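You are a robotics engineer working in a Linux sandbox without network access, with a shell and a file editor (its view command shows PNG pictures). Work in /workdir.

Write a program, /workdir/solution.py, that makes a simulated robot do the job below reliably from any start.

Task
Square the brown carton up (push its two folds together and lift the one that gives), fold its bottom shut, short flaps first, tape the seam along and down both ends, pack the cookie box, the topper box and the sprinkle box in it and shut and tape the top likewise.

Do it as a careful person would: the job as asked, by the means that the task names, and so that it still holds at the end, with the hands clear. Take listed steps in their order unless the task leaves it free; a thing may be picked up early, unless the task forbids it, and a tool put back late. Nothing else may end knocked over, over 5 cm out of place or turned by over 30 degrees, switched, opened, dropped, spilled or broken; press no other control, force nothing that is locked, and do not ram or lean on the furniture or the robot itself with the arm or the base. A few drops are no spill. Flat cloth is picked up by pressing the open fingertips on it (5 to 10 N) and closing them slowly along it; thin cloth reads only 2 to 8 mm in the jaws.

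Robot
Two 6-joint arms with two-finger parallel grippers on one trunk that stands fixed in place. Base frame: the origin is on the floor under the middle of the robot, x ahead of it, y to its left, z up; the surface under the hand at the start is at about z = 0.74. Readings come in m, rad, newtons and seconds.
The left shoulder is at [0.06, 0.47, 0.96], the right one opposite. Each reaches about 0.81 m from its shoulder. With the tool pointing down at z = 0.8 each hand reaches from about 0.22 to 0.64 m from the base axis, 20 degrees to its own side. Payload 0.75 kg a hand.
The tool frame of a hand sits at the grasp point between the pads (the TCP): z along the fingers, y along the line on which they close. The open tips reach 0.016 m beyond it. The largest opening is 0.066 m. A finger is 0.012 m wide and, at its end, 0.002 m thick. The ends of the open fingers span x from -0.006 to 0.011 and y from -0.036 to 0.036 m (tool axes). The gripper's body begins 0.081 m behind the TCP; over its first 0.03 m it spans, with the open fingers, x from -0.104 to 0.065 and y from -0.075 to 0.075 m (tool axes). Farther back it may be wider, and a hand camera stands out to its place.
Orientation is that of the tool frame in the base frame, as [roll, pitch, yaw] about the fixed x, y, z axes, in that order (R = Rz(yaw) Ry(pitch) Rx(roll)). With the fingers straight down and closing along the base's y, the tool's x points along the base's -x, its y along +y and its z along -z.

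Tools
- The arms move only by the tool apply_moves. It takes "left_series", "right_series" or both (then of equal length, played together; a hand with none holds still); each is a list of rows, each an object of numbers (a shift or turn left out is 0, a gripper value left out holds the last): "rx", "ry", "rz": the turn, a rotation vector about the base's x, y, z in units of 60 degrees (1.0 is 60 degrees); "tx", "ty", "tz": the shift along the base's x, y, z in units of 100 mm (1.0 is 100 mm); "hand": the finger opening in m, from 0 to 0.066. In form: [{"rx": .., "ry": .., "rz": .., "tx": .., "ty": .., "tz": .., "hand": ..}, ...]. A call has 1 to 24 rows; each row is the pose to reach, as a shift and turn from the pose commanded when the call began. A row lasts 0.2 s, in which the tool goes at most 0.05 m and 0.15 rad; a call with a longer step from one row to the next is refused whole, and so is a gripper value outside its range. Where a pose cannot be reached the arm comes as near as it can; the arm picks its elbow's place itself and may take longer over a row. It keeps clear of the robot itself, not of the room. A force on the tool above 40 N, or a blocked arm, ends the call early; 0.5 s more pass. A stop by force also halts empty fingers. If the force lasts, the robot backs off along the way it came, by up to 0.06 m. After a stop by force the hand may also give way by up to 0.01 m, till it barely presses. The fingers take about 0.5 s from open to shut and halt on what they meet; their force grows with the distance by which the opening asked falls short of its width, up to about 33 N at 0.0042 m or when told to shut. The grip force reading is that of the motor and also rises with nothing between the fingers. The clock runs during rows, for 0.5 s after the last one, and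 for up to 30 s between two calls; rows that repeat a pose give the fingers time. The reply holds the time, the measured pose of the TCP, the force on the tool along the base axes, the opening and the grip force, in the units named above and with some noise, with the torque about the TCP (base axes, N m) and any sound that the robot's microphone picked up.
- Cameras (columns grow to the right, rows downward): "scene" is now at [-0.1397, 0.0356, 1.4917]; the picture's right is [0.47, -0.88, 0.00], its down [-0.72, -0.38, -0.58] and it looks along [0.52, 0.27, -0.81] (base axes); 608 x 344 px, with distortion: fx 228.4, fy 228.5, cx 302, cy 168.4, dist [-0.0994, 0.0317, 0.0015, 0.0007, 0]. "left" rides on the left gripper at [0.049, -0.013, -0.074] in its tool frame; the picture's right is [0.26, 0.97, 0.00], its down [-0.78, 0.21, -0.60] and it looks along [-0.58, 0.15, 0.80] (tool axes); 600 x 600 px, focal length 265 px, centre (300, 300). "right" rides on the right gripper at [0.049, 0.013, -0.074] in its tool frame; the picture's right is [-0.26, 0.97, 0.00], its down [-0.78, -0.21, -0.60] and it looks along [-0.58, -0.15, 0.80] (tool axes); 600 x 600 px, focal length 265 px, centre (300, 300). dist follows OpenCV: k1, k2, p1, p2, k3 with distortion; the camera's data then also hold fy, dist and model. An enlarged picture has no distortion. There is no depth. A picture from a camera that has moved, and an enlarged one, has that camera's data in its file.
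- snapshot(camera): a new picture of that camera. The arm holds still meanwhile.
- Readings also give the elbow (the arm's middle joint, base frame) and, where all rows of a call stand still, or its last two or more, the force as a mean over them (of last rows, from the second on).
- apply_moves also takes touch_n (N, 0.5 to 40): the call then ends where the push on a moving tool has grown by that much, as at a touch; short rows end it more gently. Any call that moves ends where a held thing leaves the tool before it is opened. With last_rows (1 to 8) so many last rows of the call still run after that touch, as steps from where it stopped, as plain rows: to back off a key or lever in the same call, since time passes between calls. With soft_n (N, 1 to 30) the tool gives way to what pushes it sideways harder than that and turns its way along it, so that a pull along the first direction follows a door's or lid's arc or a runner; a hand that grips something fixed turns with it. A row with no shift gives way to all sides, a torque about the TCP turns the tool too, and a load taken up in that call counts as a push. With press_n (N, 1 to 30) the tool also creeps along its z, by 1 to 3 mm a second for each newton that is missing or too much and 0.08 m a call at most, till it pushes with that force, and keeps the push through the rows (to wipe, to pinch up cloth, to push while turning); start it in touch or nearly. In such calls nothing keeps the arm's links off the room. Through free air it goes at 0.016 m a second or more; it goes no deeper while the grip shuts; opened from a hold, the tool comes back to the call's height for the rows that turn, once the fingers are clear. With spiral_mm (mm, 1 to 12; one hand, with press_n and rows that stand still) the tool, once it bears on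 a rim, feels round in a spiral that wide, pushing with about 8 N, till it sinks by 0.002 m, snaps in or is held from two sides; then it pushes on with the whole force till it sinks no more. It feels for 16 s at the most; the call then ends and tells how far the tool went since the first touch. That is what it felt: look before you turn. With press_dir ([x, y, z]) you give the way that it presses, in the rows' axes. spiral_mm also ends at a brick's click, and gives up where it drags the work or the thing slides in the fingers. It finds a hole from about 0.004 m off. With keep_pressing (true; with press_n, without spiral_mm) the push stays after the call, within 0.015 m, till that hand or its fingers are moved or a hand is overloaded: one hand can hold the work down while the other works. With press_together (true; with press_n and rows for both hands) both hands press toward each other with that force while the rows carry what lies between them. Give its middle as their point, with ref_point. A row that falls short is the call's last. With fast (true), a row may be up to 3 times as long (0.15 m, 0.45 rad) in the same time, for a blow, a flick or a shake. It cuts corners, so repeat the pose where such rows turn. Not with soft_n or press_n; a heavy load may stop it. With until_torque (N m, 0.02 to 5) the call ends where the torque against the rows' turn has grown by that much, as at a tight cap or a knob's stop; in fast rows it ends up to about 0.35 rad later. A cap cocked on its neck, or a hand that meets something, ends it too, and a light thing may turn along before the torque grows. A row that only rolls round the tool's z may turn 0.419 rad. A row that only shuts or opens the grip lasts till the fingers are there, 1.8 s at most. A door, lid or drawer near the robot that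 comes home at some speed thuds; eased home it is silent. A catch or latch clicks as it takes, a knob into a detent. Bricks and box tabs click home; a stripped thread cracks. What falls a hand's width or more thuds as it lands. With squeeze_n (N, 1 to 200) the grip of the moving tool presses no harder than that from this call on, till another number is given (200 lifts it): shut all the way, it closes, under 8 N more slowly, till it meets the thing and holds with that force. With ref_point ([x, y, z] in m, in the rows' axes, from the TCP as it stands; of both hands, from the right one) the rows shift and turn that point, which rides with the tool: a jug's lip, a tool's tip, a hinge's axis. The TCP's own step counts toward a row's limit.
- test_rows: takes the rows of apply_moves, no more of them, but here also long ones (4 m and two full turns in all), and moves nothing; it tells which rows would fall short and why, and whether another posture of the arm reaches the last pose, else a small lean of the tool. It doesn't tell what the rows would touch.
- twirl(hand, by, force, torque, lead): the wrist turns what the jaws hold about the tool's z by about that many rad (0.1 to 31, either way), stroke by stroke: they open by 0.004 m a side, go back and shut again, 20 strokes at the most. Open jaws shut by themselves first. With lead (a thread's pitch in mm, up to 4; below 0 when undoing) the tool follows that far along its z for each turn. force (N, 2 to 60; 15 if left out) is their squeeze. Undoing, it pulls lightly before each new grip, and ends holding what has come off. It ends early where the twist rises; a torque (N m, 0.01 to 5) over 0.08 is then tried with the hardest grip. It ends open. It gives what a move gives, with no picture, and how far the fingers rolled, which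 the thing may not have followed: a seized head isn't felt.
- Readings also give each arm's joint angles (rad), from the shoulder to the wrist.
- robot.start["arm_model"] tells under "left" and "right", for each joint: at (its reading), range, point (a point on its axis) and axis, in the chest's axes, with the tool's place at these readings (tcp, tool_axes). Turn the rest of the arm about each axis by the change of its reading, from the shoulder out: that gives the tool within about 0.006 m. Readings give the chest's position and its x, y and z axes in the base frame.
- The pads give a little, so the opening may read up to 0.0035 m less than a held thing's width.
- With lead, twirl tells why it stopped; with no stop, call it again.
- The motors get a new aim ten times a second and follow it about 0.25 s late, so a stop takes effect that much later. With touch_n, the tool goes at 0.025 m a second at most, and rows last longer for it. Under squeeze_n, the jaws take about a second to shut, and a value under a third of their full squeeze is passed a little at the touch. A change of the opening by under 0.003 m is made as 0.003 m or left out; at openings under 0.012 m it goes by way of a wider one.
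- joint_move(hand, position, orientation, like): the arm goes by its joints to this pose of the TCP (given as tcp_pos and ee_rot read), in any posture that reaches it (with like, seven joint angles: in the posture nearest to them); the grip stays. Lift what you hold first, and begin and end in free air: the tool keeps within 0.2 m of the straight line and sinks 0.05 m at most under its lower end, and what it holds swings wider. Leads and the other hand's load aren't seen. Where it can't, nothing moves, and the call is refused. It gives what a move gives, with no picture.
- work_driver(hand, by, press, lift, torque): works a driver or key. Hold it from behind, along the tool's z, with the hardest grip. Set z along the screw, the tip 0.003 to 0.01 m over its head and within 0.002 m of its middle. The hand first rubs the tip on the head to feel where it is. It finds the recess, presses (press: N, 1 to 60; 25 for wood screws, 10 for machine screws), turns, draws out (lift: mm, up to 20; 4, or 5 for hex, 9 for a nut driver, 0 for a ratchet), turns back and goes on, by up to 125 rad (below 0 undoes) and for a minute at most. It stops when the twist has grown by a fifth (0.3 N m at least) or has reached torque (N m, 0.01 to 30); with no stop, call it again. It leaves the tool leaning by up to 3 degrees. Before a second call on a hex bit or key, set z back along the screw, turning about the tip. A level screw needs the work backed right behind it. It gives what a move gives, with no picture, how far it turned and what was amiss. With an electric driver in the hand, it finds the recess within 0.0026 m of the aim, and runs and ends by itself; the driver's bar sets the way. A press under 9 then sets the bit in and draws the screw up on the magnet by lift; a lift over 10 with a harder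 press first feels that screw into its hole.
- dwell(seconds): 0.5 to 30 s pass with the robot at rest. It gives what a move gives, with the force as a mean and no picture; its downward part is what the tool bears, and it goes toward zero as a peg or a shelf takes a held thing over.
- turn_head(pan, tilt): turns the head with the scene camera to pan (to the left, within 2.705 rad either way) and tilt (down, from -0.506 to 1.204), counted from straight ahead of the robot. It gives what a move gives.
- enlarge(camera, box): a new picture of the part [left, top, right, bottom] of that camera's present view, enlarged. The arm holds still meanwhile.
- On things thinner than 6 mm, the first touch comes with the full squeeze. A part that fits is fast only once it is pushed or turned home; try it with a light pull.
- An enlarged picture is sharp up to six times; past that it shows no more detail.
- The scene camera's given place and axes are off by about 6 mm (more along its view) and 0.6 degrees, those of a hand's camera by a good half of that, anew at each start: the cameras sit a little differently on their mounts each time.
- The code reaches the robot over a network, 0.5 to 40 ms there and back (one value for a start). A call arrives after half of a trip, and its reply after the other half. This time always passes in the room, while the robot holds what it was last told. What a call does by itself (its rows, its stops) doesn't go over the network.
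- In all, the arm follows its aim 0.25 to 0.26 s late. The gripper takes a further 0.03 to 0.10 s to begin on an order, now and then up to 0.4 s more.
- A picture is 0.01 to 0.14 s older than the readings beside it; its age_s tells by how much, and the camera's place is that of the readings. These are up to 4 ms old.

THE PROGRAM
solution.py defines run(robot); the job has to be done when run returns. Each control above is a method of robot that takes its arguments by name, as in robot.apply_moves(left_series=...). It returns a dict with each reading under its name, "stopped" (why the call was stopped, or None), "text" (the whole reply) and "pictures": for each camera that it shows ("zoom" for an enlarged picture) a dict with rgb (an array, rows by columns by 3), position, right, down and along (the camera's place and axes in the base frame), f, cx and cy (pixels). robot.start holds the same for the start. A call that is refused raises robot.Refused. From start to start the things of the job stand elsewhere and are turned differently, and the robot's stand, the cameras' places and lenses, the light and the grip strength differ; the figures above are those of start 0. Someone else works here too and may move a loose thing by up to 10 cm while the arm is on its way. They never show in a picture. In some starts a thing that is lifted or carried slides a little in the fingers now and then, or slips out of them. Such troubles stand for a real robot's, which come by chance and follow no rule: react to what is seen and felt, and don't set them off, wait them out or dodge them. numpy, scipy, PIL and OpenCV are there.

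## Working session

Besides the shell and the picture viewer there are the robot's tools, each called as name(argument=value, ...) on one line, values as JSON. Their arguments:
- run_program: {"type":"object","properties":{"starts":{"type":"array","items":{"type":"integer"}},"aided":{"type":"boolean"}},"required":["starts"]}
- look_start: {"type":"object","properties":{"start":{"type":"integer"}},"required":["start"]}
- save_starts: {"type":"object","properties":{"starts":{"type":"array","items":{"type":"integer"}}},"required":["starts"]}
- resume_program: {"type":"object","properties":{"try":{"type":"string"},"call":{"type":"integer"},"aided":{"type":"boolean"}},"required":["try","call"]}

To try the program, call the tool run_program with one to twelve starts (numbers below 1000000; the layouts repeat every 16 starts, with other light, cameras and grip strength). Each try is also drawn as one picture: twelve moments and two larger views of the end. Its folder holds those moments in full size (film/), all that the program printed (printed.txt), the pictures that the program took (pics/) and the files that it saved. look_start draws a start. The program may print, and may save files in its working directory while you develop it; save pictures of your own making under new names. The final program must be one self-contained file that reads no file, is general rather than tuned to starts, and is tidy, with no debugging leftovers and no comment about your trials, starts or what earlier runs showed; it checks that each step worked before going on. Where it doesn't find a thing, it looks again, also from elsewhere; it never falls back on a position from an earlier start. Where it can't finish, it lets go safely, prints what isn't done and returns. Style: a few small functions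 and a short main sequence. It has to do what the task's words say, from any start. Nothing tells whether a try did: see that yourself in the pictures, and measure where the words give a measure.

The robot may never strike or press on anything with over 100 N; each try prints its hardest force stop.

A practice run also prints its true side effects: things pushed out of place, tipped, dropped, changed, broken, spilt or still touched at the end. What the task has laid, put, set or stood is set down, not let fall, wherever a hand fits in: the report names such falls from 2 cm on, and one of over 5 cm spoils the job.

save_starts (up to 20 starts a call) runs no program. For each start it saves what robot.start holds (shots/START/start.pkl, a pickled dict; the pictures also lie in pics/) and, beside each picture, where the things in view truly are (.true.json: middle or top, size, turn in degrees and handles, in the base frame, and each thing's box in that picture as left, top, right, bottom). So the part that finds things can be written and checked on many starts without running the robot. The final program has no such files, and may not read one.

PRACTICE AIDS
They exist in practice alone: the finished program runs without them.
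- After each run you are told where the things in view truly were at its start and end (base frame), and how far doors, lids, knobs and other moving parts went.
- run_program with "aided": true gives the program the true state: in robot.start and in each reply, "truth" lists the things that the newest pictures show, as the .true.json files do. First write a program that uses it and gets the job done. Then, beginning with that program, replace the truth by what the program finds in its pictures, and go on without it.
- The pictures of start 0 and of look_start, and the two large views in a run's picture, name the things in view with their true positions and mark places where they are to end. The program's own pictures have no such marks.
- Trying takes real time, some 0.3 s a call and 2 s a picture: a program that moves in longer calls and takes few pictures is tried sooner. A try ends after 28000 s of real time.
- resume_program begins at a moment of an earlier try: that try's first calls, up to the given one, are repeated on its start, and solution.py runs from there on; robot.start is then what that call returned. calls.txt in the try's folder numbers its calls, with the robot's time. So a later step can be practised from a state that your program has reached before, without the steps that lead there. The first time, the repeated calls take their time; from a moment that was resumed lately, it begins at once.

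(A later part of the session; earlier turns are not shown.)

```bash
cd /workdir; ls; wc -l src/*.py; cat src/a_core.py
```

```text
dev
pics
runs
shots
solution.py
src
src_062
src_068
st
start0
v
  327 src/a_core.py
   22 src/b_things.py
  454 src/c_see.py
  414 src/d_steps.py
  318 src/e_tape.py
  211 src/f_top.py
   60 src/g_main.py
 1806 total
"""Square up a flat carton, shut and tape its bottom, pack three boxes in it, shut and tape its top."""
import re
from collections import namedtuple
from copy import copy
from itertools import chain, product

import cv2
import numpy as np
from scipy.optimize import least_squares
from scipy.spatial.transform import Rotation

X, Y, Z = np.eye(3)
SIDE = {'left': 1, 'right': -1}
TABLE = 0.74


class Trouble(Exception):
    """A step did not go as it should."""


# ---------------------------------------------------------------- geometry (m, degrees)

def vec(*values):
    return np.array(values, float)


def unit(v):
    return v / np.linalg.norm(v)


def sin(degrees):
    return np.sin(np.radians(degrees))


def cos(degrees):
    return np.cos(np.radians(degrees))


def heading(v):
    return np.degrees(np.arctan2(v[1], v[0]))


def wrap(degrees, period=360):
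    return (degrees + period / 2) % period - period / 2


def turn(rotvec):
    return cv2.Rodrigues(np.asarray(rotvec, float))[0]


def rot(axis, degrees):
    return turn(axis * np.radians(degrees))


def rotvec(R):
    return Rotation.from_matrix(R).as_rotvec()


class Spot:
    """An upright frame: a centre and a turn about the vertical; for a thing, also the way that it lies there."""

    def __init__(self, centre, yaw, lie=0):
        self.c, self.yaw, self.R, self.lie = np.array(centre, float), yaw, rot(Z, yaw), lie

    def at(self, x, y, z=0.0):
        return self.c + self.R @ vec(x, y, z)

    def toward(self, other, share):
        return Spot(self.c + share * (other.c - self.c), self.yaw + share * wrap(other.yaw - self.yaw))

    def near(self, other, distance, degrees):
        return np.linalg.norm((other.c - self.c)[:2]) < distance and abs(wrap(other.yaw - self.yaw)) < degrees


# ---------------------------------------------------------------- the arms

SHOULDER = {hand: vec(0.06, 0.47 * side, 0.96) for hand, side in SIDE.items()}
UPPER_ARM, FOREARM, WRIST, CRANK = 0.3059, 0.3, 0.1997, 0.1974
JOINT_RANGE = np.array([[-3.054, 3.054], [-1.815, 1.2217], [0.035, 3.107],
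                        [-3.054, 3.054], [-1.8326, 2.199], [-3.054, 3.054]])
STIFFNESS = vec(90, 300, 250, 40, 70, 20)       # N m per rad
DOWN = np.diag([-1.0, 1.0, -1.0])
FINGERTIP = 0.016
OPEN = 0.066

# A tool pose to reach, with the finger opening and the force and torque that the tool is to exert there.
Way = namedtuple('Way', 'p R gap load', defaults=(None, np.zeros(6)))


def forward(hand, q):
    """Tool position, tool axes and Jacobian at the joint angles q."""
    spin, upper = -SIDE[hand] * Z, UPPER_ARM * vec(np.sin(CRANK), 0, np.cos(CRANK))
    links = ((spin, 0 * Z), (Y, upper), (Y, FOREARM * Z), (spin, 0 * Z), (Y, 0 * Z), (spin, WRIST * Z))
    p, R, joints = SHOULDER[hand], np.eye(3), []
    for angle, (axis, link) in zip(q, links):
        joints.append((p, R @ axis))
        R = R @ turn(axis * angle)
        p = p + R @ link
    points, axes = map(np.array, zip(*joints))
    return p, R, np.hstack([np.cross(axes, p - points), axes]).T


def inverse(hand, p, R):
    """Joint angles for a tool pose: with the wrist bent down, and with it bent the other way."""
    s, wrist = -SIDE[hand], p - WRIST * R[:, 2] - SHOULDER[hand]
    d = min(np.linalg.norm(wrist), UPPER_ARM + FOREARM - 1e-4)
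    waist, slope = np.arctan2(wrist[1], wrist[0]), np.arctan2(np.hypot(*wrist[:2]), wrist[2])
    upper = slope - np.arccos((UPPER_ARM ** 2 + d * d - FOREARM ** 2) / (2 * UPPER_ARM * d)) - CRANK
    fore = slope + np.arccos((FOREARM ** 2 + d * d - UPPER_ARM ** 2) / (2 * FOREARM * d))
    M = (turn(waist * Z) @ turn(fore * Y)).T @ R
    twist, bend, roll = np.arctan2(M[1, 2], M[0, 2]), np.arccos(np.clip(M[2, 2], -1, 1)), np.arctan2(M[2, 1], -M[2, 0])
    arm = [s * waist, upper, fore - upper]
    return (vec(*arm, s * twist, bend, s * roll),
            vec(*arm, s * (twist - np.pi * np.sign(twist)), -bend, s * (roll - np.pi * np.sign(roll))))


def sag_and_friction(q):
    """How far each joint rests off its aim by the arm's weight, and how far it trails by friction."""
    fore = q[1] + q[2]
    tool = np.sin(fore) * np.cos(q[4]) + np.cos(fore) * np.sin(q[4]) * np.cos(q[3])
    sag = vec(0, 0.0162 * np.sin(q[1] + CRANK) + 0.0118 * np.sin(fore) + 0.002 * tool,
              0.0072 * np.sin(fore) + 0.0156 * tool, 0, 0, 0)
    return sag, vec(0.0037, 0, 0.0059, 0.0031, 0.0032, 0.009) + 0.63 * np.abs(sag)


def wrench(force, arm):
    return np.concatenate([force, np.cross(arm, force)])


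def tip(point, R, gap=None, push=0 * Z):
    """The way that puts the fingertips on a point, pushing with a force."""
    reach = FINGERTIP * R[:, 2]
    return Way(point - reach, R, gap, wrench(push, reach))


def moved(way, shift, gap=None):
    """The same way shifted, without its load."""
    return Way(way.p + shift, way.R, way.gap if gap is None else gap)


def between(a, b, share):
    return Way(a.p + share * (b.p - a.p), turn(share * rotvec(b.R @ a.R.T)) @ a.R, b.gap,
               a.load + share * (b.load - a.load))


def radius(hand, point):
    return np.linalg.norm((point - SHOULDER[hand])[:2])


def within_reach(hand, way):
    """The way, drawn towards the shoulder as far as it takes."""
    wrist = way.p - WRIST * way.R[:, 2] - SHOULDER[hand]
    room = np.sqrt(max(0.01, 0.575 ** 2 - wrist[2] ** 2))
    return moved(way, min(0, room / np.hypot(*wrist[:2]) - 1) * wrist * (1, 1, 0))


def outward(hand, point):
    """Tool axes that point down with the camera on the shoulder's side."""
    return rot(Z, heading(point - SHOULDER[hand])) @ DOWN


class Arm:
    """What one arm was told. Its aim leads the wanted pose by sag, friction and the load."""

    def __init__(self, hand, reading):
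        self.hand, self.reading, self.offset = hand, reading, np.zeros(6)      # offset: true less read joint angles
        self.reset()

    def joints(self):
        return np.delete(self.reading[self.hand + '_joint angles'], 2)

    def as_read(self):
        R = Rotation.from_euler('xyz', self.reading[self.hand + '_ee_rot']).as_matrix()
        return Way(vec(*self.reading[self.hand + '_tcp_pos']), R)

    def pose(self):
        read = self.as_read()
        (p, R, _), (true_p, true_R, _) = (forward(self.hand, self.joints() + k * self.offset) for k in (0, 1))
        return Way(read.p + true_p - p, true_R @ R.T @ read.R)

    def fingertip(self):
        now = self.pose()
        return now.p + FINGERTIP * now.R[:, 2]

    def gap(self):
        return self.reading[self.hand + '_grip_width']

    def lag(self):
        return self.want.p - self.pose().p

    def reset(self):
        self.want, self.aim = self.pose(), self.as_read()
        self.q, self.sense = self.joints() + self.offset, np.zeros(6)

    def lead(self, way, q=None):
        if q is None:
            q = min(inverse(self.hand, way.p, way.R), key=lambda other: np.abs(other - self.q).sum())
        self.sense, self.q = np.clip(self.sense + (q - self.q) / 0.003, -1, 1), q
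        sag, friction = sag_and_friction(q)
        give = forward(self.hand, q)[2].T @ way.load / STIFFNESS
        return Way(*forward(self.hand, q - self.offset - sag + friction * self.sense + give)[:2])

    def rows(self, ways):
        """Rows for apply_moves through closely spaced ways."""
        start, rows, self.aims = self.aim, [], []
        for way in ways:
            goal = self.lead(way)
            shift, twist = goal.p - self.aim.p, rotvec(goal.R @ self.aim.R.T)
            self.aim = Way(self.aim.p + shift * min(1, 0.0495 / (np.linalg.norm(shift) + 1e-9)),
                           turn(twist * min(1, 0.148 / (np.linalg.norm(twist) + 1e-9))) @ self.aim.R)
            self.aims.append(self.aim)
            values = [*(self.aim.p - start.p) * 10, *rotvec(self.aim.R @ start.R.T) / np.radians(60)]
            rows.append(dict(zip(('tx', 'ty', 'tz', 'rx', 'ry', 'rz'), map(float, values))))
            if way.gap is not None:
                rows[-1]['hand'] = float(way.gap)
        self.want = ways[-1]
        return rows

    def ended(self, row, way, short):
        """The rows ended early, at this way or short of it by a distance."""
        self.want, self.aim = way, self.aims[row - 1]
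        self.aim = moved(self.aim, -short * unit(self.lag()))

    def learn(self):
        """After a move through free air, take most of the remaining error into the next aims."""
        now = self.pose()
        self.aim = Way(self.aim.p - 0.6 * self.lag(), turn(0.4 * rotvec(now.R @ self.want.R.T)) @ self.aim.R)


class Bench:
    """The robot and what it knows about the table."""

    def __init__(self, robot):
        self.robot, self.heard, self.tries = robot, '', 0
        self.at, self.mount = {}, {camera: np.zeros(6) for camera in ('scene', *SIDE)}
        self.splay = 0              # how far the long top flaps stand outwards
        self.holding = False        # whether the left hand holds the flaps shut
        self.put_down = None        # how to put down what a hand carries
        self.arm = {hand: Arm(hand, robot.start) for hand in SIDE}

    def call(self, tool, **arguments):
        reply = getattr(self.robot, tool)(**arguments)
        if 'left_tcp_pos' in reply:
            self.heard += str(reply.get('heard') or '')
            for arm in self.arm.values():
                arm.reading = reply
        if reply['stopped']:
            for hand, arm in self.arm.items():
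                if hand in (*re.findall('left|right', reply['stopped']), arguments.get('hand')) or hand + '_series' in arguments:
                    arm.reset()
            if 'left the tool' in reply['stopped']:
                self.put_down = None
            raise Trouble(reply['stopped'])
        return reply

    def play(self, steps, **options):
        """Play closely spaced ways for each hand named. A row that falls short ends a call, and the rest then follows."""
        while count := min(24, len(next(iter(steps.values())))):
            reply = self.call('apply_moves', **options,
                              **{hand + '_series': self.arm[hand].rows(line[:count]) for hand, line in steps.items()})
            short = {key.split()[0]: re.findall(r'row (\d+): .*?short by ([0-9.]+) m', str(text))[-1]
                     for key, text in reply.items() if 'out of reach' in key and 'short by' in str(text)}
            if short:
                count = max(int(row) for row, _ in short.values())
                for hand, line in steps.items():
                    self.arm[hand].ended(count, line[count - 1], float(short.get(hand, (0, 0))[1]))
                if max(float(distance) for _, distance in short.values()) > 0.015:
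                    for hand in short:
                        self.arm[hand].want = self.arm[hand].pose()
                    raise Trouble('a hand does not reach its place')
            steps = {hand: line[count:] for hand, line in steps.items()}

    def move(self, ways, speed=0.2, hold=0, touching=False):
        """Play one list of ways for each hand named, in step with one another."""
        steps = {hand: [self.arm[hand].want] for hand in ways}
        for goals in zip(*ways.values()):
            legs = [(steps[hand][-1], goal) for hand, goal in zip(ways, goals)]
            count = max(max(np.linalg.norm(b.p - a.p) / (0.2 * speed), np.linalg.norm(rotvec(b.R @ a.R.T)) / 0.125,
                            np.linalg.norm((b.load - a.load)[:3]) / 4) for a, b in legs)
            count = max(1, int(np.ceil(count - 1e-6)))
            for hand, (a, b) in zip(ways, legs):
                steps[hand] += [between(a, b, (k + 1) / count) for k in range(count)]
        self.heard = ''
        self.play({hand: line[1:] + line[-1:] * hold for hand, line in steps.items()})
        if not touching:
            for hand in ways:
                self.arm[hand].learn()

    def go(self, hand, *ways, **how):
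        self.move({hand: ways}, **how)

    def expect_near(self, distance, trouble, *hands):
        if any(np.linalg.norm(self.arm[hand].lag()) > distance for hand in hands or SIDE):
            raise Trouble(trouble)

    def both(self, ways_of, **how):
        self.move({hand: ways_of(hand) for hand in SIDE}, **how)

    def braced(self, hand, *ways, share=1.0, **how):
        """Move one hand while the other, where it is, takes up a share of the level part of the push."""
        other = min(SIDE, key=hand.__eq__)
        still = self.arm[other].want
        self.move({hand: ways, other: [still._replace(load=vec(*-share * way.load[:2], *still.load[2:])) for way in ways]},
                  touching=True, **how)

    def grip(self, hand, gap, squeeze=200):
        self.play({hand: [self.arm[hand].want._replace(gap=gap)] * (3 if squeeze > 100 else 12)}, squeeze_n=squeeze)

    def jump(self, hand, way, wrist_up=False):
        """Go by the joints, which may change the way that the wrist is bent."""
        q, arm = inverse(hand, way.p, way.R)[wrist_up], self.arm[hand]
        aim = copy(arm).lead(way, q)
        self.call('joint_move', hand=hand, position=aim.p.tolist(), like=np.insert(q, 2, 0).tolist(),
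                  orientation=Rotation.from_matrix(aim.R).as_euler('xyz').tolist())
        arm.want, arm.aim = way, arm.lead(way, q)

    def lift(self, height, hand):
        self.go(hand, within_reach(hand, moved(self.arm[hand].want, height * Z)))

    def park(self, *hands):
        """Take hands that are clear of the work out of the scene camera's view."""
        ways = {hand: [Way(vec(0.3, 0.4 * SIDE[hand], 1.04), DOWN)] for hand in hands or SIDE}
        for hand in list(ways):
            if self.arm[hand].q[4] < 0 or abs(self.arm[hand].q[3]) > 1.7:
                self.jump(hand, *ways.pop(hand))
        if ways:
            self.move(ways)
```

```bash
cd /workdir; cat src/b_things.py; cat src/c_see.py
```

```text
# ---------------------------------------------------------------- the things

# The carton's frame has its origin in the middle of the walls and x along the seam, away from the robot.
HALF_LENGTH, HALF_WIDTH, FLAP = 0.1115, 0.0765, 0.076
END, LID = 0.1133, 0.05                         # outer face of an end wall, and of the shut flaps
SHORT_HINGE, LONG_HINGE = 0.0445, 0.048
ON_BOTTOM, ON_FLAPS, ON_SIDE, ON_END = TABLE + vec(LID, 0.124, 0.0785, END)
FLAT_HALF = vec(0.124, 0.185)                   # flat: x towards the top flaps, the folds at either end of y
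FLAT_TOP = 0.0115
BOXES = {'cookie box': vec(0.115, 0.056, 0.038), 'topper box': vec(0.095, 0.05, 0.034),
         'sprinkle box': vec(0.075, 0.046, 0.036)}

# The gun's frame, as it lies on its side: x from the handle to the nose.
GUN_OUTLINE = ((-0.033, 0), (0.125, 0.065)), ((0.12, -0.035), (0.04, 0.035))      # two rectangles: middle, half sizes
GUN_HEIGHT, HANDLE_END = 0.029, vec(-0.125, -0.017, 0)
ON_ITS_SIDE, UPSIDE_DOWN, ON_ITS_EDGE = range(3)
ROLLER, ROLLER_RADIUS = vec(0.1415, -0.0505, 0), 0.012
ROLL, ROLL_RADIUS = vec(0.033, 0.009, 0), 0.0535
GUN_GRIP = Way(vec(-0.04, -0.017, -0.009), DOWN @ rot(Z, 180))
GUN_WEIGHT, GUN_MIDDLE = 2.8, vec(0.04, -0.005, 0)


# ---------------------------------------------------------------- pictures

# Tints as the logarithms of red and of blue over green, against the white of the table.
WHITE, CARD, TAPE, RED, BLUE, GREEN, DARK = range(7)
TINTS = np.array([(0, 0), (0.2, -0.3), (0.42, -0.75), (0.85, -0.1), (-0.3, 0.45), (-0.42, -0.55)], np.float32)
BOX_COLOURS = dict(zip(BOXES, (RED, BLUE, GREEN)))
BROWN = (CARD, TAPE)


class Camera:
    """The camera of a picture, whose mount is off by a turn and a shift."""

    def __init__(self, picture, mount):
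        axes = np.array([picture[key] for key in ('right', 'down', 'along')])
        self.axes, self.position = turn(mount[:3]) @ axes, picture['position'] + mount[3:] @ axes
        self.focus, self.middle = vec(picture['f'], picture.get('fy', picture['f'])), vec(picture['cx'], picture['cy']) - 0.5
        self.picture, self.size = picture, vec(*picture['rgb'].shape[1::-1])

    def pixels(self, points):
        local = (np.reshape(points, (-1, 3)) - self.position) @ self.axes.T
        flat = local[:, :2] / np.maximum(local[:, 2:], 0.01)
        if 'dist' in self.picture:
            flat = cv2.projectPoints(np.insert(flat, 2, 1, 1), 0 * Z, 0 * Z, np.eye(3), vec(*self.picture['dist']))[0][:, 0]
        return flat * self.focus + self.middle

    def shows(self, point):
        return np.all(np.abs(self.pixels(point) / self.size - 0.5) < 0.5)

    def per_metre(self, point):
        return self.focus[0] / ((point - self.position) @ self.axes[2])


class View(Camera):
    """A picture with its pixels sorted by colour."""

    def __init__(self, picture, mount):
        super().__init__(picture, mount)
        rgb = cv2.GaussianBlur(picture['rgb'].astype(np.float32), (0, 0), 0.6)
        logs, unclipped = np.log(rgb + 3), rgb.max(-1) < 250
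        logs -= np.median(logs[unclipped & (rgb[..., 2] >= np.percentile(rgb[unclipped, 2], 85))], 0)
        self.light, self.tint = logs[..., 1], logs[..., ::2] - logs[..., 1:2]
        self.colour = np.argmin(np.square(self.tint[:, :, None] - TINTS).sum(-1), -1)
        self.colour[(self.colour == WHITE) & (self.light < -0.85)] = DARK
        self.colour[rgb[..., 1] > 240] = WHITE
        slope = np.linalg.norm(np.gradient(cv2.GaussianBlur(np.log(rgb + 15), (0, 0), 0.8), axis=(0, 1)), axis=(0, 3))
        self.edges = (np.tanh(slope / 0.08) - 0.3) * (cv2.erode(np.uint8(self.colour == DARK), np.ones((3, 3))) == 0)

    def sample(self, image, points):
        """The image's values at a grid of points."""
        where = self.pixels(points).reshape(*points.shape[:2], 2).astype(np.float32)
        return cv2.remap(image.astype(np.float32), where, None, cv2.INTER_LINEAR)

    def paint(self, parts):
        """Draw convex parts (corners, colours) over one another, each with its number."""
        canvas = np.zeros(self.colour.shape, np.uint8)
        for number, (corners, _) in enumerate(parts, 1):
            hull = cv2.convexHull((np.clip(self.pixels(corners), -2000, 2000) * 16).round().astype(np.int32))
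            cv2.fillConvexPoly(canvas, hull, number, shift=4)
        return canvas

    def hide(self, parts):
        self.colour[cv2.dilate(self.paint(parts), np.ones((9, 9))) > 0] = DARK

    def fit(self, model, guesses, steps, hiding=(DARK,), edges=0, held_back=0):
        """The values for which the model's parts best cover their colours, and how well they do, from 0 to 1.

        `edges` weighs how well their outlines lie on edges, `held_back` how near the values stay to the first guess.
        """
        votes = np.array([np.select([np.isin(self.colour, colours), np.isin(self.colour, hiding)], [1, 0], -1) * bool(colours)
                          for _, colours in [(None, ()), *model(*guesses[0])]], np.int8)

        def cover(canvas, window=np.s_[:, :]):
            return np.take_along_axis(votes[:, window[0], window[1]], canvas[window][None], 0)[0]

        def score(values):
            canvas = self.paint(model(*values))
            left, top, width, height = cv2.boundingRect(canvas)
            window = np.s_[max(0, top - 1):top + height + 1, max(0, left - 1):left + width + 1]
            total = cover(canvas, window).sum() - np.sum(np.square(np.subtract(values, guesses[0]) / steps) * held_back)
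            if edges:
                total += edges * self.edges[window][cv2.morphologyEx(canvas[window], cv2.MORPH_GRADIENT, np.ones((3, 3))) > 0].sum()
            return total

        rough = max((climb(score, guess, steps, (2, 1, 0.5)) for guess in guesses), key=score)
        best = climb(score, rough, steps, (1, 0.5, 0.25, 0.12, 0.06))
        canvas = self.paint(model(*best))
        inside = cover(canvas)[votes.any((1, 2))[canvas]]
        rim = votes[1][(cv2.dilate(canvas, np.ones((11, 11))) > 0) & (cv2.dilate(canvas, np.ones((5, 5))) == 0)]
        return best, (inside > 0).sum() / max(1, (inside != 0).sum(), 0.4 * len(inside)) - (rim > 0).sum() / max(1, len(rim))


def climb(score, start, steps, scales):
    """Pattern search along each value, and along mixtures of them."""
    values, top = np.array(start, float), score(start)
    mixtures = np.random.default_rng(0).normal(0, 0.7, (len(scales), 2 * len(steps), len(steps)))
    for scale, mixture in zip(scales, mixtures):
        for _ in range(12):
            before = top
            for move in np.vstack([np.eye(len(steps)), mixture]) * steps * scale:
                for other in (values + move, values - move):
                    if (value := score(other)) > top:
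                        values, top = other, value
                        break
            if top == before:
                break
    return values


def grid(xs, ys, z):
    return np.stack(np.broadcast_arrays(xs[:, None], ys, z), -1)


def block(low, high):
    return np.array([(x, y, z) for x in (low[0], high[0]) for y in (low[1], high[1]) for z in (low[2], high[2])], float)


def drum(middle, size, low, high):
    return np.array([vec(*middle[:2], z) + size * vec(cos(a), sin(a), 0) for a in range(0, 360, 20) for z in (low, high)])


def placed(parts, centre, R):
    return [(centre + corners @ R.T, colours) for corners, colours in parts]


def standing(parts, height):
    """The model of a thing that stands with its origin at a height, by x, y and its turn."""
    return lambda x, y, yaw: placed(parts, vec(x, y, height), rot(Z, yaw))


# ---------------------------------------------------------------- what the things look like

def box_parts(name):
    half = BOXES[name] / 2
    label = half * (0.88, 0.82, 1)
    return [(block(-half, half), (BOX_COLOURS[name],)), (block(label * (-1, -1, 1), label), ())]


FLAT_PARTS = [(block((*-FLAT_HALF, 0), (*FLAT_HALF, FLAT_TOP - 0.002)), BROWN)]
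HANDLE_PART = block((-0.153, -0.028, -0.02), (-0.028, -0.006, 0.02)), (RED,)
PLATE = np.array([(-0.044, -0.036, 0.028), (-0.044, 0.022, 0.028), (0.066, 0.028, 0.028), (0.148, -0.04, 0.028), (0.144, -0.051, 0.028)])
STRAND = np.array([(*end, z) for end in ((0.08, 0.035), (0.131, -0.0565)) for z in (-0.025, 0.025)])
HELD_GUN_PARTS = [HANDLE_PART, (STRAND, (TAPE,)), (drum(ROLLER, ROLLER_RADIUS, -0.025, 0.025), (TAPE,)),
                  (drum(ROLLER, ROLLER_RADIUS, 0.025, 0.025), (DARK, CARD)), (drum(ROLL, ROLL_RADIUS, -0.025, 0.025), (TAPE,)),
                  (drum(ROLL, ROLL_RADIUS, 0.025, 0.025), (CARD, WHITE)), (drum(ROLL, 0.038, 0.025, 0.025), (RED,))]


def gun_parts(lie):
    """The gun as seen from above. Upside down, a plate hides most of the roll; on its edge, the red hub does not show."""
    parts = [(drum(ROLL, ROLL_RADIUS, -0.025, 0.025), (TAPE,)), HANDLE_PART, (drum(ROLL, ROLL_RADIUS, 0.025, 0.025), (TAPE,)),
             (drum(ROLL, 0.038, 0.025, 0.025) * (lie != ON_ITS_EDGE), (RED,)), (PLATE * (lie == UPSIDE_DOWN), ())]
    return placed(parts, 0.017 * Z * (lie == ON_ITS_EDGE), (np.eye(3), np.diag([1, -1, 1]), rot(Y, -6.7) @ rot(X, 90))[lie])


def carton_parts(low, high, skew, flaps=()):
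    """The walls from one height to another, out of square by an angle, and flaps (outward, angle) on them."""
    shear = np.array([[1, sin(skew), 0], [0, cos(skew), 0], [0, 0, 1]])
    parts = [block((-END, -HALF_WIDTH - 0.002, low), (END, HALF_WIDTH + 0.002, high))]
    for out, angle in flaps:
        half = HALF_WIDTH - 0.004 if out[0] else HALF_LENGTH - 0.002
        parts.append(np.array([on_flap(Spot(0 * Z, 0), out, angle, rho, off, along) for rho in (0, FLAP)
                               for off in (-0.002, 0.002) for along in (-half, half)]))
    return [(corners @ shear.T, BROWN) for corners in parts]


# For each thing: its parts by the way it lies, the height of its origin, the colours that give it away, its size, what may hide it.
LOOKS = {'gun': (list(map(gun_parts, range(3))), TABLE + GUN_HEIGHT, (TAPE,), 0.1, (DARK, CARD)),
         'flat': ([FLAT_PARTS], TABLE, (CARD,), 0.17, (DARK,)),
         **{name: ([box_parts(name)], TABLE + size[2] / 2, (BOX_COLOURS[name],), 0.07, (DARK, *BROWN)) for name, size in BOXES.items()}}
TIPS = LONG_HINGE + FLAP
# For each state: the height of the carton's middle, how it is tipped over, and its parts by skew and by flap angles.
SHAPES = {
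    'tube': (None, rot(X, 90), lambda skew, *_: carton_parts(-TIPS, TIPS, skew)),
    'open': (ON_FLAPS, np.eye(3), lambda skew, *_: carton_parts(-TIPS, TIPS, skew)),
    'tucked': (ON_FLAPS, np.eye(3), lambda skew, a, b: carton_parts(-TIPS, LONG_HINGE, skew, ((Y, a), (-Y, b)))),
    'bottom shut': (ON_FLAPS, np.eye(3), lambda skew, *_: carton_parts(-TIPS, LID, skew)),
    'on end': (ON_END, rot(Y, -90), lambda *_: carton_parts(-LID, TIPS, 0)),
    'upright': (ON_BOTTOM, np.eye(3), lambda _, a, b: carton_parts(-LID, LONG_HINGE, 0, ((Y, a), (-Y, b), (X, 0), (-X, 0)))),
    'half shut': (ON_BOTTOM, np.eye(3), lambda _, a, b: carton_parts(-LID, LONG_HINGE, 0, ((Y, a), (-Y, b)))),
    'top shut': (ON_BOTTOM, np.eye(3), lambda *_: carton_parts(-LID, LID, 0)),
}


def carton_model(state):
    height, tipped, parts = SHAPES[state]

    def model(x, y, yaw, skew, a, b):
        z = height or TABLE + 0.002 + HALF_WIDTH * cos(skew)
        return placed(parts(skew, a, b), vec(x, y, z), rot(Z, yaw) @ tipped)

    return model


# ---------------------------------------------------------------- looking

TABLE_MIDDLE, HEAD = vec(0.46, 0.06, TABLE), dict(pan=0.1, tilt=0.95)


def turn_head(b, **aim):
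    b.call('turn_head', **aim)
    b.scene = b.call('snapshot', camera='scene')['pictures']['scene']


def scene_view(b, centre, half):
    """An enlarged picture round a point, which shows `half` above and below it."""
    camera = Camera(b.scene, b.mount['scene'])
    middle, reach = camera.pixels(centre)[0], half * camera.per_metre(centre) * camera.size / camera.size[1]
    box = [*np.maximum(0, middle - reach), *np.minimum(camera.size, middle + reach)]
    return View(b.call('enlarge', camera='scene', box=list(map(int, box)))['pictures']['zoom'], b.mount['scene'])


def hand_view(b, hand):
    picture, read, true = b.call('snapshot', camera=hand)['pictures'][hand], b.arm[hand].as_read(), b.arm[hand].pose()
    R = true.R @ read.R.T
    return View({**picture, 'position': true.p + R @ (picture['position'] - read.p),
                 **{key: R @ picture[key] for key in ('right', 'down', 'along')}}, b.mount[hand])


def views(b, centre, half):
    """One look after another: close round a point, at the whole table, from the hands, with the head turned."""
    yield scene_view(b, centre, half)
    yield scene_view(b, TABLE_MIDDLE, 0.33)
    for hand in sorted(SIDE, key=lambda hand: radius(hand, centre)):
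        yield hand_view(b, hand)
    for pan in (0.6, -0.4):
        turn_head(b, **{**HEAD, 'pan': pan})
        view = scene_view(b, TABLE_MIDDLE, 0.4)
        turn_head(b, **HEAD)
        yield view


def likely_places(b, view, colours, size, height):
    """The three places on the work table where the colours fill a square of this size best."""
    points = grid(np.arange(0.2, 0.78, 0.004), np.arange(b.right_end, 0.6, 0.004), height)
    share = cv2.GaussianBlur(view.sample(np.isin(view.colour, colours), points), (0, 0), size / 0.012)
    for _ in range(3):
        place = points.reshape(-1, 3)[np.argmax(share)]
        share[np.linalg.norm(points - place, axis=-1) < size] = 0
        yield place


def match(b, view, name):
    """Where a box, the gun or the flat carton is in this view, or None."""
    lies, height, colours, size, hiding = LOOKS[name]
    if name in BOXES and (gun := b.at.get('gun')):
        view.hide(placed(gun_parts(gun.lie), gun.c, gun.R))
    if name == 'gun' and (carton := b.at.get('carton')):
        view.hide(placed(carton_parts(-LID, LID, 0), carton.c, carton.R))

    def model(x, y, yaw, lie):
        return standing(lies[round(lie)], height)(x, y, yaw)

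    known = b.at.get(name)
    kinds = range(len(lies) if known else 1)
    nearby = [(*known.c[:2], known.yaw + yaw, lie) for yaw in (0, -30, 30) for lie in kinds] if known else []
    anywhere = ((*place[:2], yaw, lie) for place in likely_places(b, view, colours, size, height)
                for yaw in range(0, 360 if name == 'gun' else 180, 30) for lie in kinds)
    for guesses, good in ((nearby, 0.78), (chain(nearby, anywhere), 0.72 if len(kinds) > 1 else 0.62)):
        if guesses := list(guesses):
            (x, y, yaw, lie), quality = view.fit(model, guesses, (size / 10, size / 10, 7, 1e-9), hiding)
            seen(b, name, (x, y, yaw, round(lie)), quality)
            spot = Spot(vec(x, y, height), wrap(yaw), round(lie))
            if quality > good and view.shows(spot.at(0.03, 0)):
                return bottom_first(view, spot) if name == 'flat' else spot


def bottom_first(view, flat):
    """Turn the flat carton's frame so that its short wall, which the slots between the flaps mark off, is on the left."""
    def darkness(y):
        along = np.concatenate([np.linspace(0.06, 0.115, 12) * side for side in (-1, 1)])
        return view.sample(view.light, flat.c + grid(along, y + np.linspace(-0.01, 0.01, 21), FLAT_TOP) @ flat.R.T).min(1).mean()

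    return flat if darkness(0.035) < darkness(-0.035) else Spot(flat.c, wrap(flat.yaw + 180))


def find(b, name, first=None):
    """Look for a box, the gun or the flat carton till it is seen, and keep its place."""
    for view in chain([first] if first else [], views(b, b.at[name].c if name in b.at else TABLE_MIDDLE, LOOKS[name][3] + 0.06)):
        if spot := match(b, view, name):
            b.at[name] = spot
            return spot
    raise Trouble(f'the {name} is nowhere to be seen')


def look_at_table(b, *names):
    view = scene_view(b, TABLE_MIDDLE, 0.3)
    for name in names:
        find(b, name, view)
    return view


def close_look(b, hand, name):
    """The place of a thing that a hand is about to take, if possible as its own camera sees it; None if it was moved."""
    known = b.at[name]
    for look in (lambda: hand_view(b, hand), lambda: scene_view(b, known.c, 0.16))[name == 'gun':]:
        spot = match(b, look(), name)
        if spot and spot.near(known, 0.018, 10):
            return spot


Sight = namedtuple('Sight', 'state spot skew flaps quality')


def fit_carton(b, view, state, places, turns):
    known = b.at['carton']
    guesses = [(*place[:2], known.yaw + yaw, 0, -b.splay, -b.splay) for place in places for yaw in turns]
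    (x, y, yaw, skew, *flaps), quality = view.fit(carton_model(state), guesses, (0.01, 0.01, 4, 4, 8, 8),
                                                 (DARK, RED, BLUE, GREEN), held_back=(0, 0, 0, 5, 5, 5))
    return Sight(state, Spot(vec(x, y, SHAPES[state][0] or ON_SIDE), known.yaw + wrap(yaw - known.yaw, 180)), skew, flaps, quality)


def find_carton(b, *states):
    """Where the opened carton is, and in which of the states; its turn is taken to be near the one last known."""
    known = b.at['carton'].c
    for view in views(b, known, 0.2):
        for places, turns in (([known], [0]), ([known, *likely_places(b, view, (CARD,), 0.15, known[2])][:3], (0, -45, 45, 90))):
            sight = max((fit_carton(b, view, state, places, turns) for state in states), key=lambda other: other.quality)
            if sight.quality > 0.93:
                break
        seen(b, 'carton', sight, sight.quality)
        if sight.quality > 0.75:
            b.at['carton'] = sight.spot
            return sight
    raise Trouble('the carton is not seen as it should be: ' + ' or '.join(states))


def seen_inside(b, hand, name):
    """Whether the camera of a hand over the open carton sees the box in it."""
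    view, carton = hand_view(b, hand), b.at['carton']
    inside = carton.c + grid(np.linspace(-0.1, 0.1, 100), np.linspace(-0.07, 0.07, 70), 0) @ carton.R.T
    share = view.sample(view.colour == BOX_COLOURS[name], inside).mean()
    seen(b, 'inside', share, 0)
    return share > 0.015


def find_roller(b, point, G):
    """The true place and turn of the held gun's roller, which is at the height of the point and near it, turned about as G.

    The carton's place is brought up to date from the same picture.
    """
    def turned(lean, twist):
        return G @ rot(Z, lean) @ rot(Y, twist)

    def model(x, y, *angles):
        return placed(HELD_GUN_PARTS, vec(x, y, point[2]) - turned(*angles) @ ROLLER, turned(*angles))

    carton, guesses = b.at['carton'], [(*point[:2] + shift, 0, 0) for shift in product((0, -0.015, 0.015), repeat=2)]
    view = scene_view(b, point + G @ (ROLL - ROLLER) * 0.8, 0.16)
    gun, quality = view.fit(model, guesses, (0.005, 0.005, 2, 3), edges=3, held_back=(0, 0, 60, 8))
    seen(b, 'roller', gun, quality)
    if quality < 0.45 or abs(gun[3]) > 25:
        raise Trouble('the gun does not sit in the hand as it should')
    view.hide(model(*gun))
    (x, y, yaw), _ = view.fit(standing(carton_parts(TABLE - carton.c[2], LID, 0), carton.c[2]), [(*carton.c[:2], carton.yaw)],
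                              (0.01, 0.01, 3), held_back=(100, 100, 300))
    b.at['carton'] = Spot(vec(x, y, carton.c[2]), yaw)
    return vec(*gun[:2], point[2]), turned(*gun[2:])


def shows_tape(view, carton, lane):
    """Whether at all these points of the seam or a wall the middle is redder and glossier than the card on either side."""
    def shade(*bands):
        ys = np.concatenate([np.linspace(*band, 8) for band in bands])
        points = carton.c + (lane[:, None] + ys[:, None] * Y) @ carton.R.T
        return np.median(view.sample(view.tint[..., 0] + 0.3 * view.light, points), 1)

    seen(0, 'tape', shade((-0.016, 0.016)) - shade((-0.06, -0.038), (0.038, 0.06)), 0)
    return np.min(shade((-0.016, 0.016)) - shade((-0.06, -0.038), (0.038, 0.06))) > 0.04


# ---------------------------------------------------------------- bringing the arms and the camera to agree

SIGHTINGS = ((0.3, 0.07, 1.04, 20, 90), (0.3, 0.07, 1.04, 70, 90), (0.46, 0.07, 0.88, 70, 90), (0.3, 0.07, 0.87, 25, 50),
             (0.46, 0.27, 0.87, 25, 50), (0.33, 0.24, 0.98, 65, 90))      # fingertip x, y, z; the hand's lean and its heading
SEEN_TIP, TIP_SHIFT = vec(0.006, 0, 0.013), vec(0, 0.0034)      # the tip in the tool's frame; as the hand's own camera sees it
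ERROR_SIZES = np.concatenate([[0.007] * 3, [0.004, 0.004, 0.007], *[np.radians([0.7, 0.4, 0.4, 1.6, 1.5, 0.1])] * 2])


def tip_pixel(view, pose):
    """The dark pixel that lies farthest along the shut fingers, or None."""
    point = pose.p + pose.R @ SEEN_TIP
    (expected, behind), scale = view.pixels([point, point - 0.035 * pose.R[:, 2]]), view.per_metre(point)
    dark = (view.light < -1) & (view.colour == DARK) | (view.light + np.maximum(0, view.tint.max(-1)) < -1.7)
    count, patches = cv2.connectedComponents(cv2.morphologyEx(np.uint8(dark), cv2.MORPH_OPEN, np.ones((3, 3))))
    pixels, numbers = np.argwhere(patches)[:, ::-1], patches[patches > 0]
    fingers = np.bincount(numbers[np.linalg.norm(pixels - behind, axis=1) < 0.025 * scale], minlength=count).argmax()
    pixels = pixels[(numbers == fingers) & (np.linalg.norm(pixels - expected, axis=1) < 0.045 * scale)]
    along = unit(expected - behind)
    if len(pixels):
        return pixels[pixels @ along > (pixels @ along).max() - 0.002 * scale].mean(0) + 0.002 * scale * along


def calibrate(b):
    """Show the fingertips to the scene camera, and work out how its mount and the arms' joints are off."""
    sightings = []
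    for x, y, z, lean, towards in SIGHTINGS:
        b.both(lambda hand: [tip(vec(x, SIDE[hand] * y, z), rot(Z, SIDE[hand] * (towards - 90)) @ rot(X, -SIDE[hand] * lean) @ DOWN, 0)],
               speed=0.24, hold=1)
        view = scene_view(b, vec(x, 0, z), max(0.13, 0.6 * y + 0.04))
        for k, arm in enumerate(b.arm.values()):
            if (pixel := tip_pixel(view, arm.pose())) is not None:
                sightings.append((k, Arm(arm.hand, arm.reading), view.picture, pixel))

    def misses(errors):
        for k, arm, picture, pixel in sightings:
            arm.offset, camera = errors[6 + 6 * k:12 + 6 * k], Camera(picture, errors[:6])
            pose = arm.pose()
            yield (camera.pixels(pose.p + pose.R @ SEEN_TIP)[0] - pixel) / camera.per_metre(pose.p)

    def solve():
        return ERROR_SIZES * least_squares(lambda u: np.concatenate([0.5 * u, *[miss / 0.002 for miss in misses(u * ERROR_SIZES)]]),
                                           0 * ERROR_SIZES, loss='soft_l1').x

    sightings = [sighting for sighting, miss in zip(sightings, misses(solve())) if np.linalg.norm(miss) < 0.005]
    errors = solve()
    seen(b, 'calibration', errors, list(misses(errors)))
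    if sum(np.linalg.norm(miss) < 0.004 for miss in misses(errors)) < 9:
        raise Trouble('the fingertips are not seen where the arms are')
    b.mount['scene'], b.arm['left'].offset, b.arm['right'].offset = errors.reshape(3, 6)


def calibrate_hands(b):
    """Each hand's camera is off by as much as it sees its fingertips shifted, each wrist as it sees the flat carton turned."""
    flat = b.at['flat']
    b.both(lambda hand: [Way(vec(0.31, 0.02 + 0.12 * SIDE[hand], 1.0), DOWN, 0)], hold=1)
    for hand, arm in b.arm.items():
        view, pose = hand_view(b, hand), arm.pose()
        (_, _, yaw), quality = view.fit(standing(FLAT_PARTS, TABLE), [(*flat.c[:2], flat.yaw)], (0.01, 0.01, 3))
        seen(b, 'roll', yaw - flat.yaw, quality)
        if (pixel := tip_pixel(view, pose)) is not None:
            shift = (view.pixels(pose.p + pose.R @ SEEN_TIP)[0] - pixel) / view.per_metre(pose.p)
            seen(b, 'tip', shift, 0)
            b.mount[hand][3:5] = (shift - TIP_SHIFT) * (np.linalg.norm(shift - TIP_SHIFT) < 0.012)
        if quality > 0.7 and abs(yaw - flat.yaw) < 10:
            arm.offset[5] -= SIDE[hand] * np.radians(yaw - flat.yaw)


def survey(b):
    """Get the arms and the cameras to agree, and find the things and the table's near edge."""
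    turn_head(b, **HEAD)
    b.park()
    calibrate(b)
    b.park()
    b.right_end = -0.5
    view = look_at_table(b, 'gun')
    b.gun_home, b.right_end = b.at['gun'], b.at['gun'].c[1] - 0.11
    for name in ('flat', *BOXES):
        find(b, name, view)
    xs = np.arange(0.34, 0.15, -0.004)
    dark = view.sample(view.colour == DARK, grid(xs, np.arange(-0.25, 0.4, 0.005), TABLE)).mean(1)
    b.edge = xs[np.argmax(np.append(dark[:-1] > 0.35, True))]
    calibrate_hands(b)
    b.park()
```

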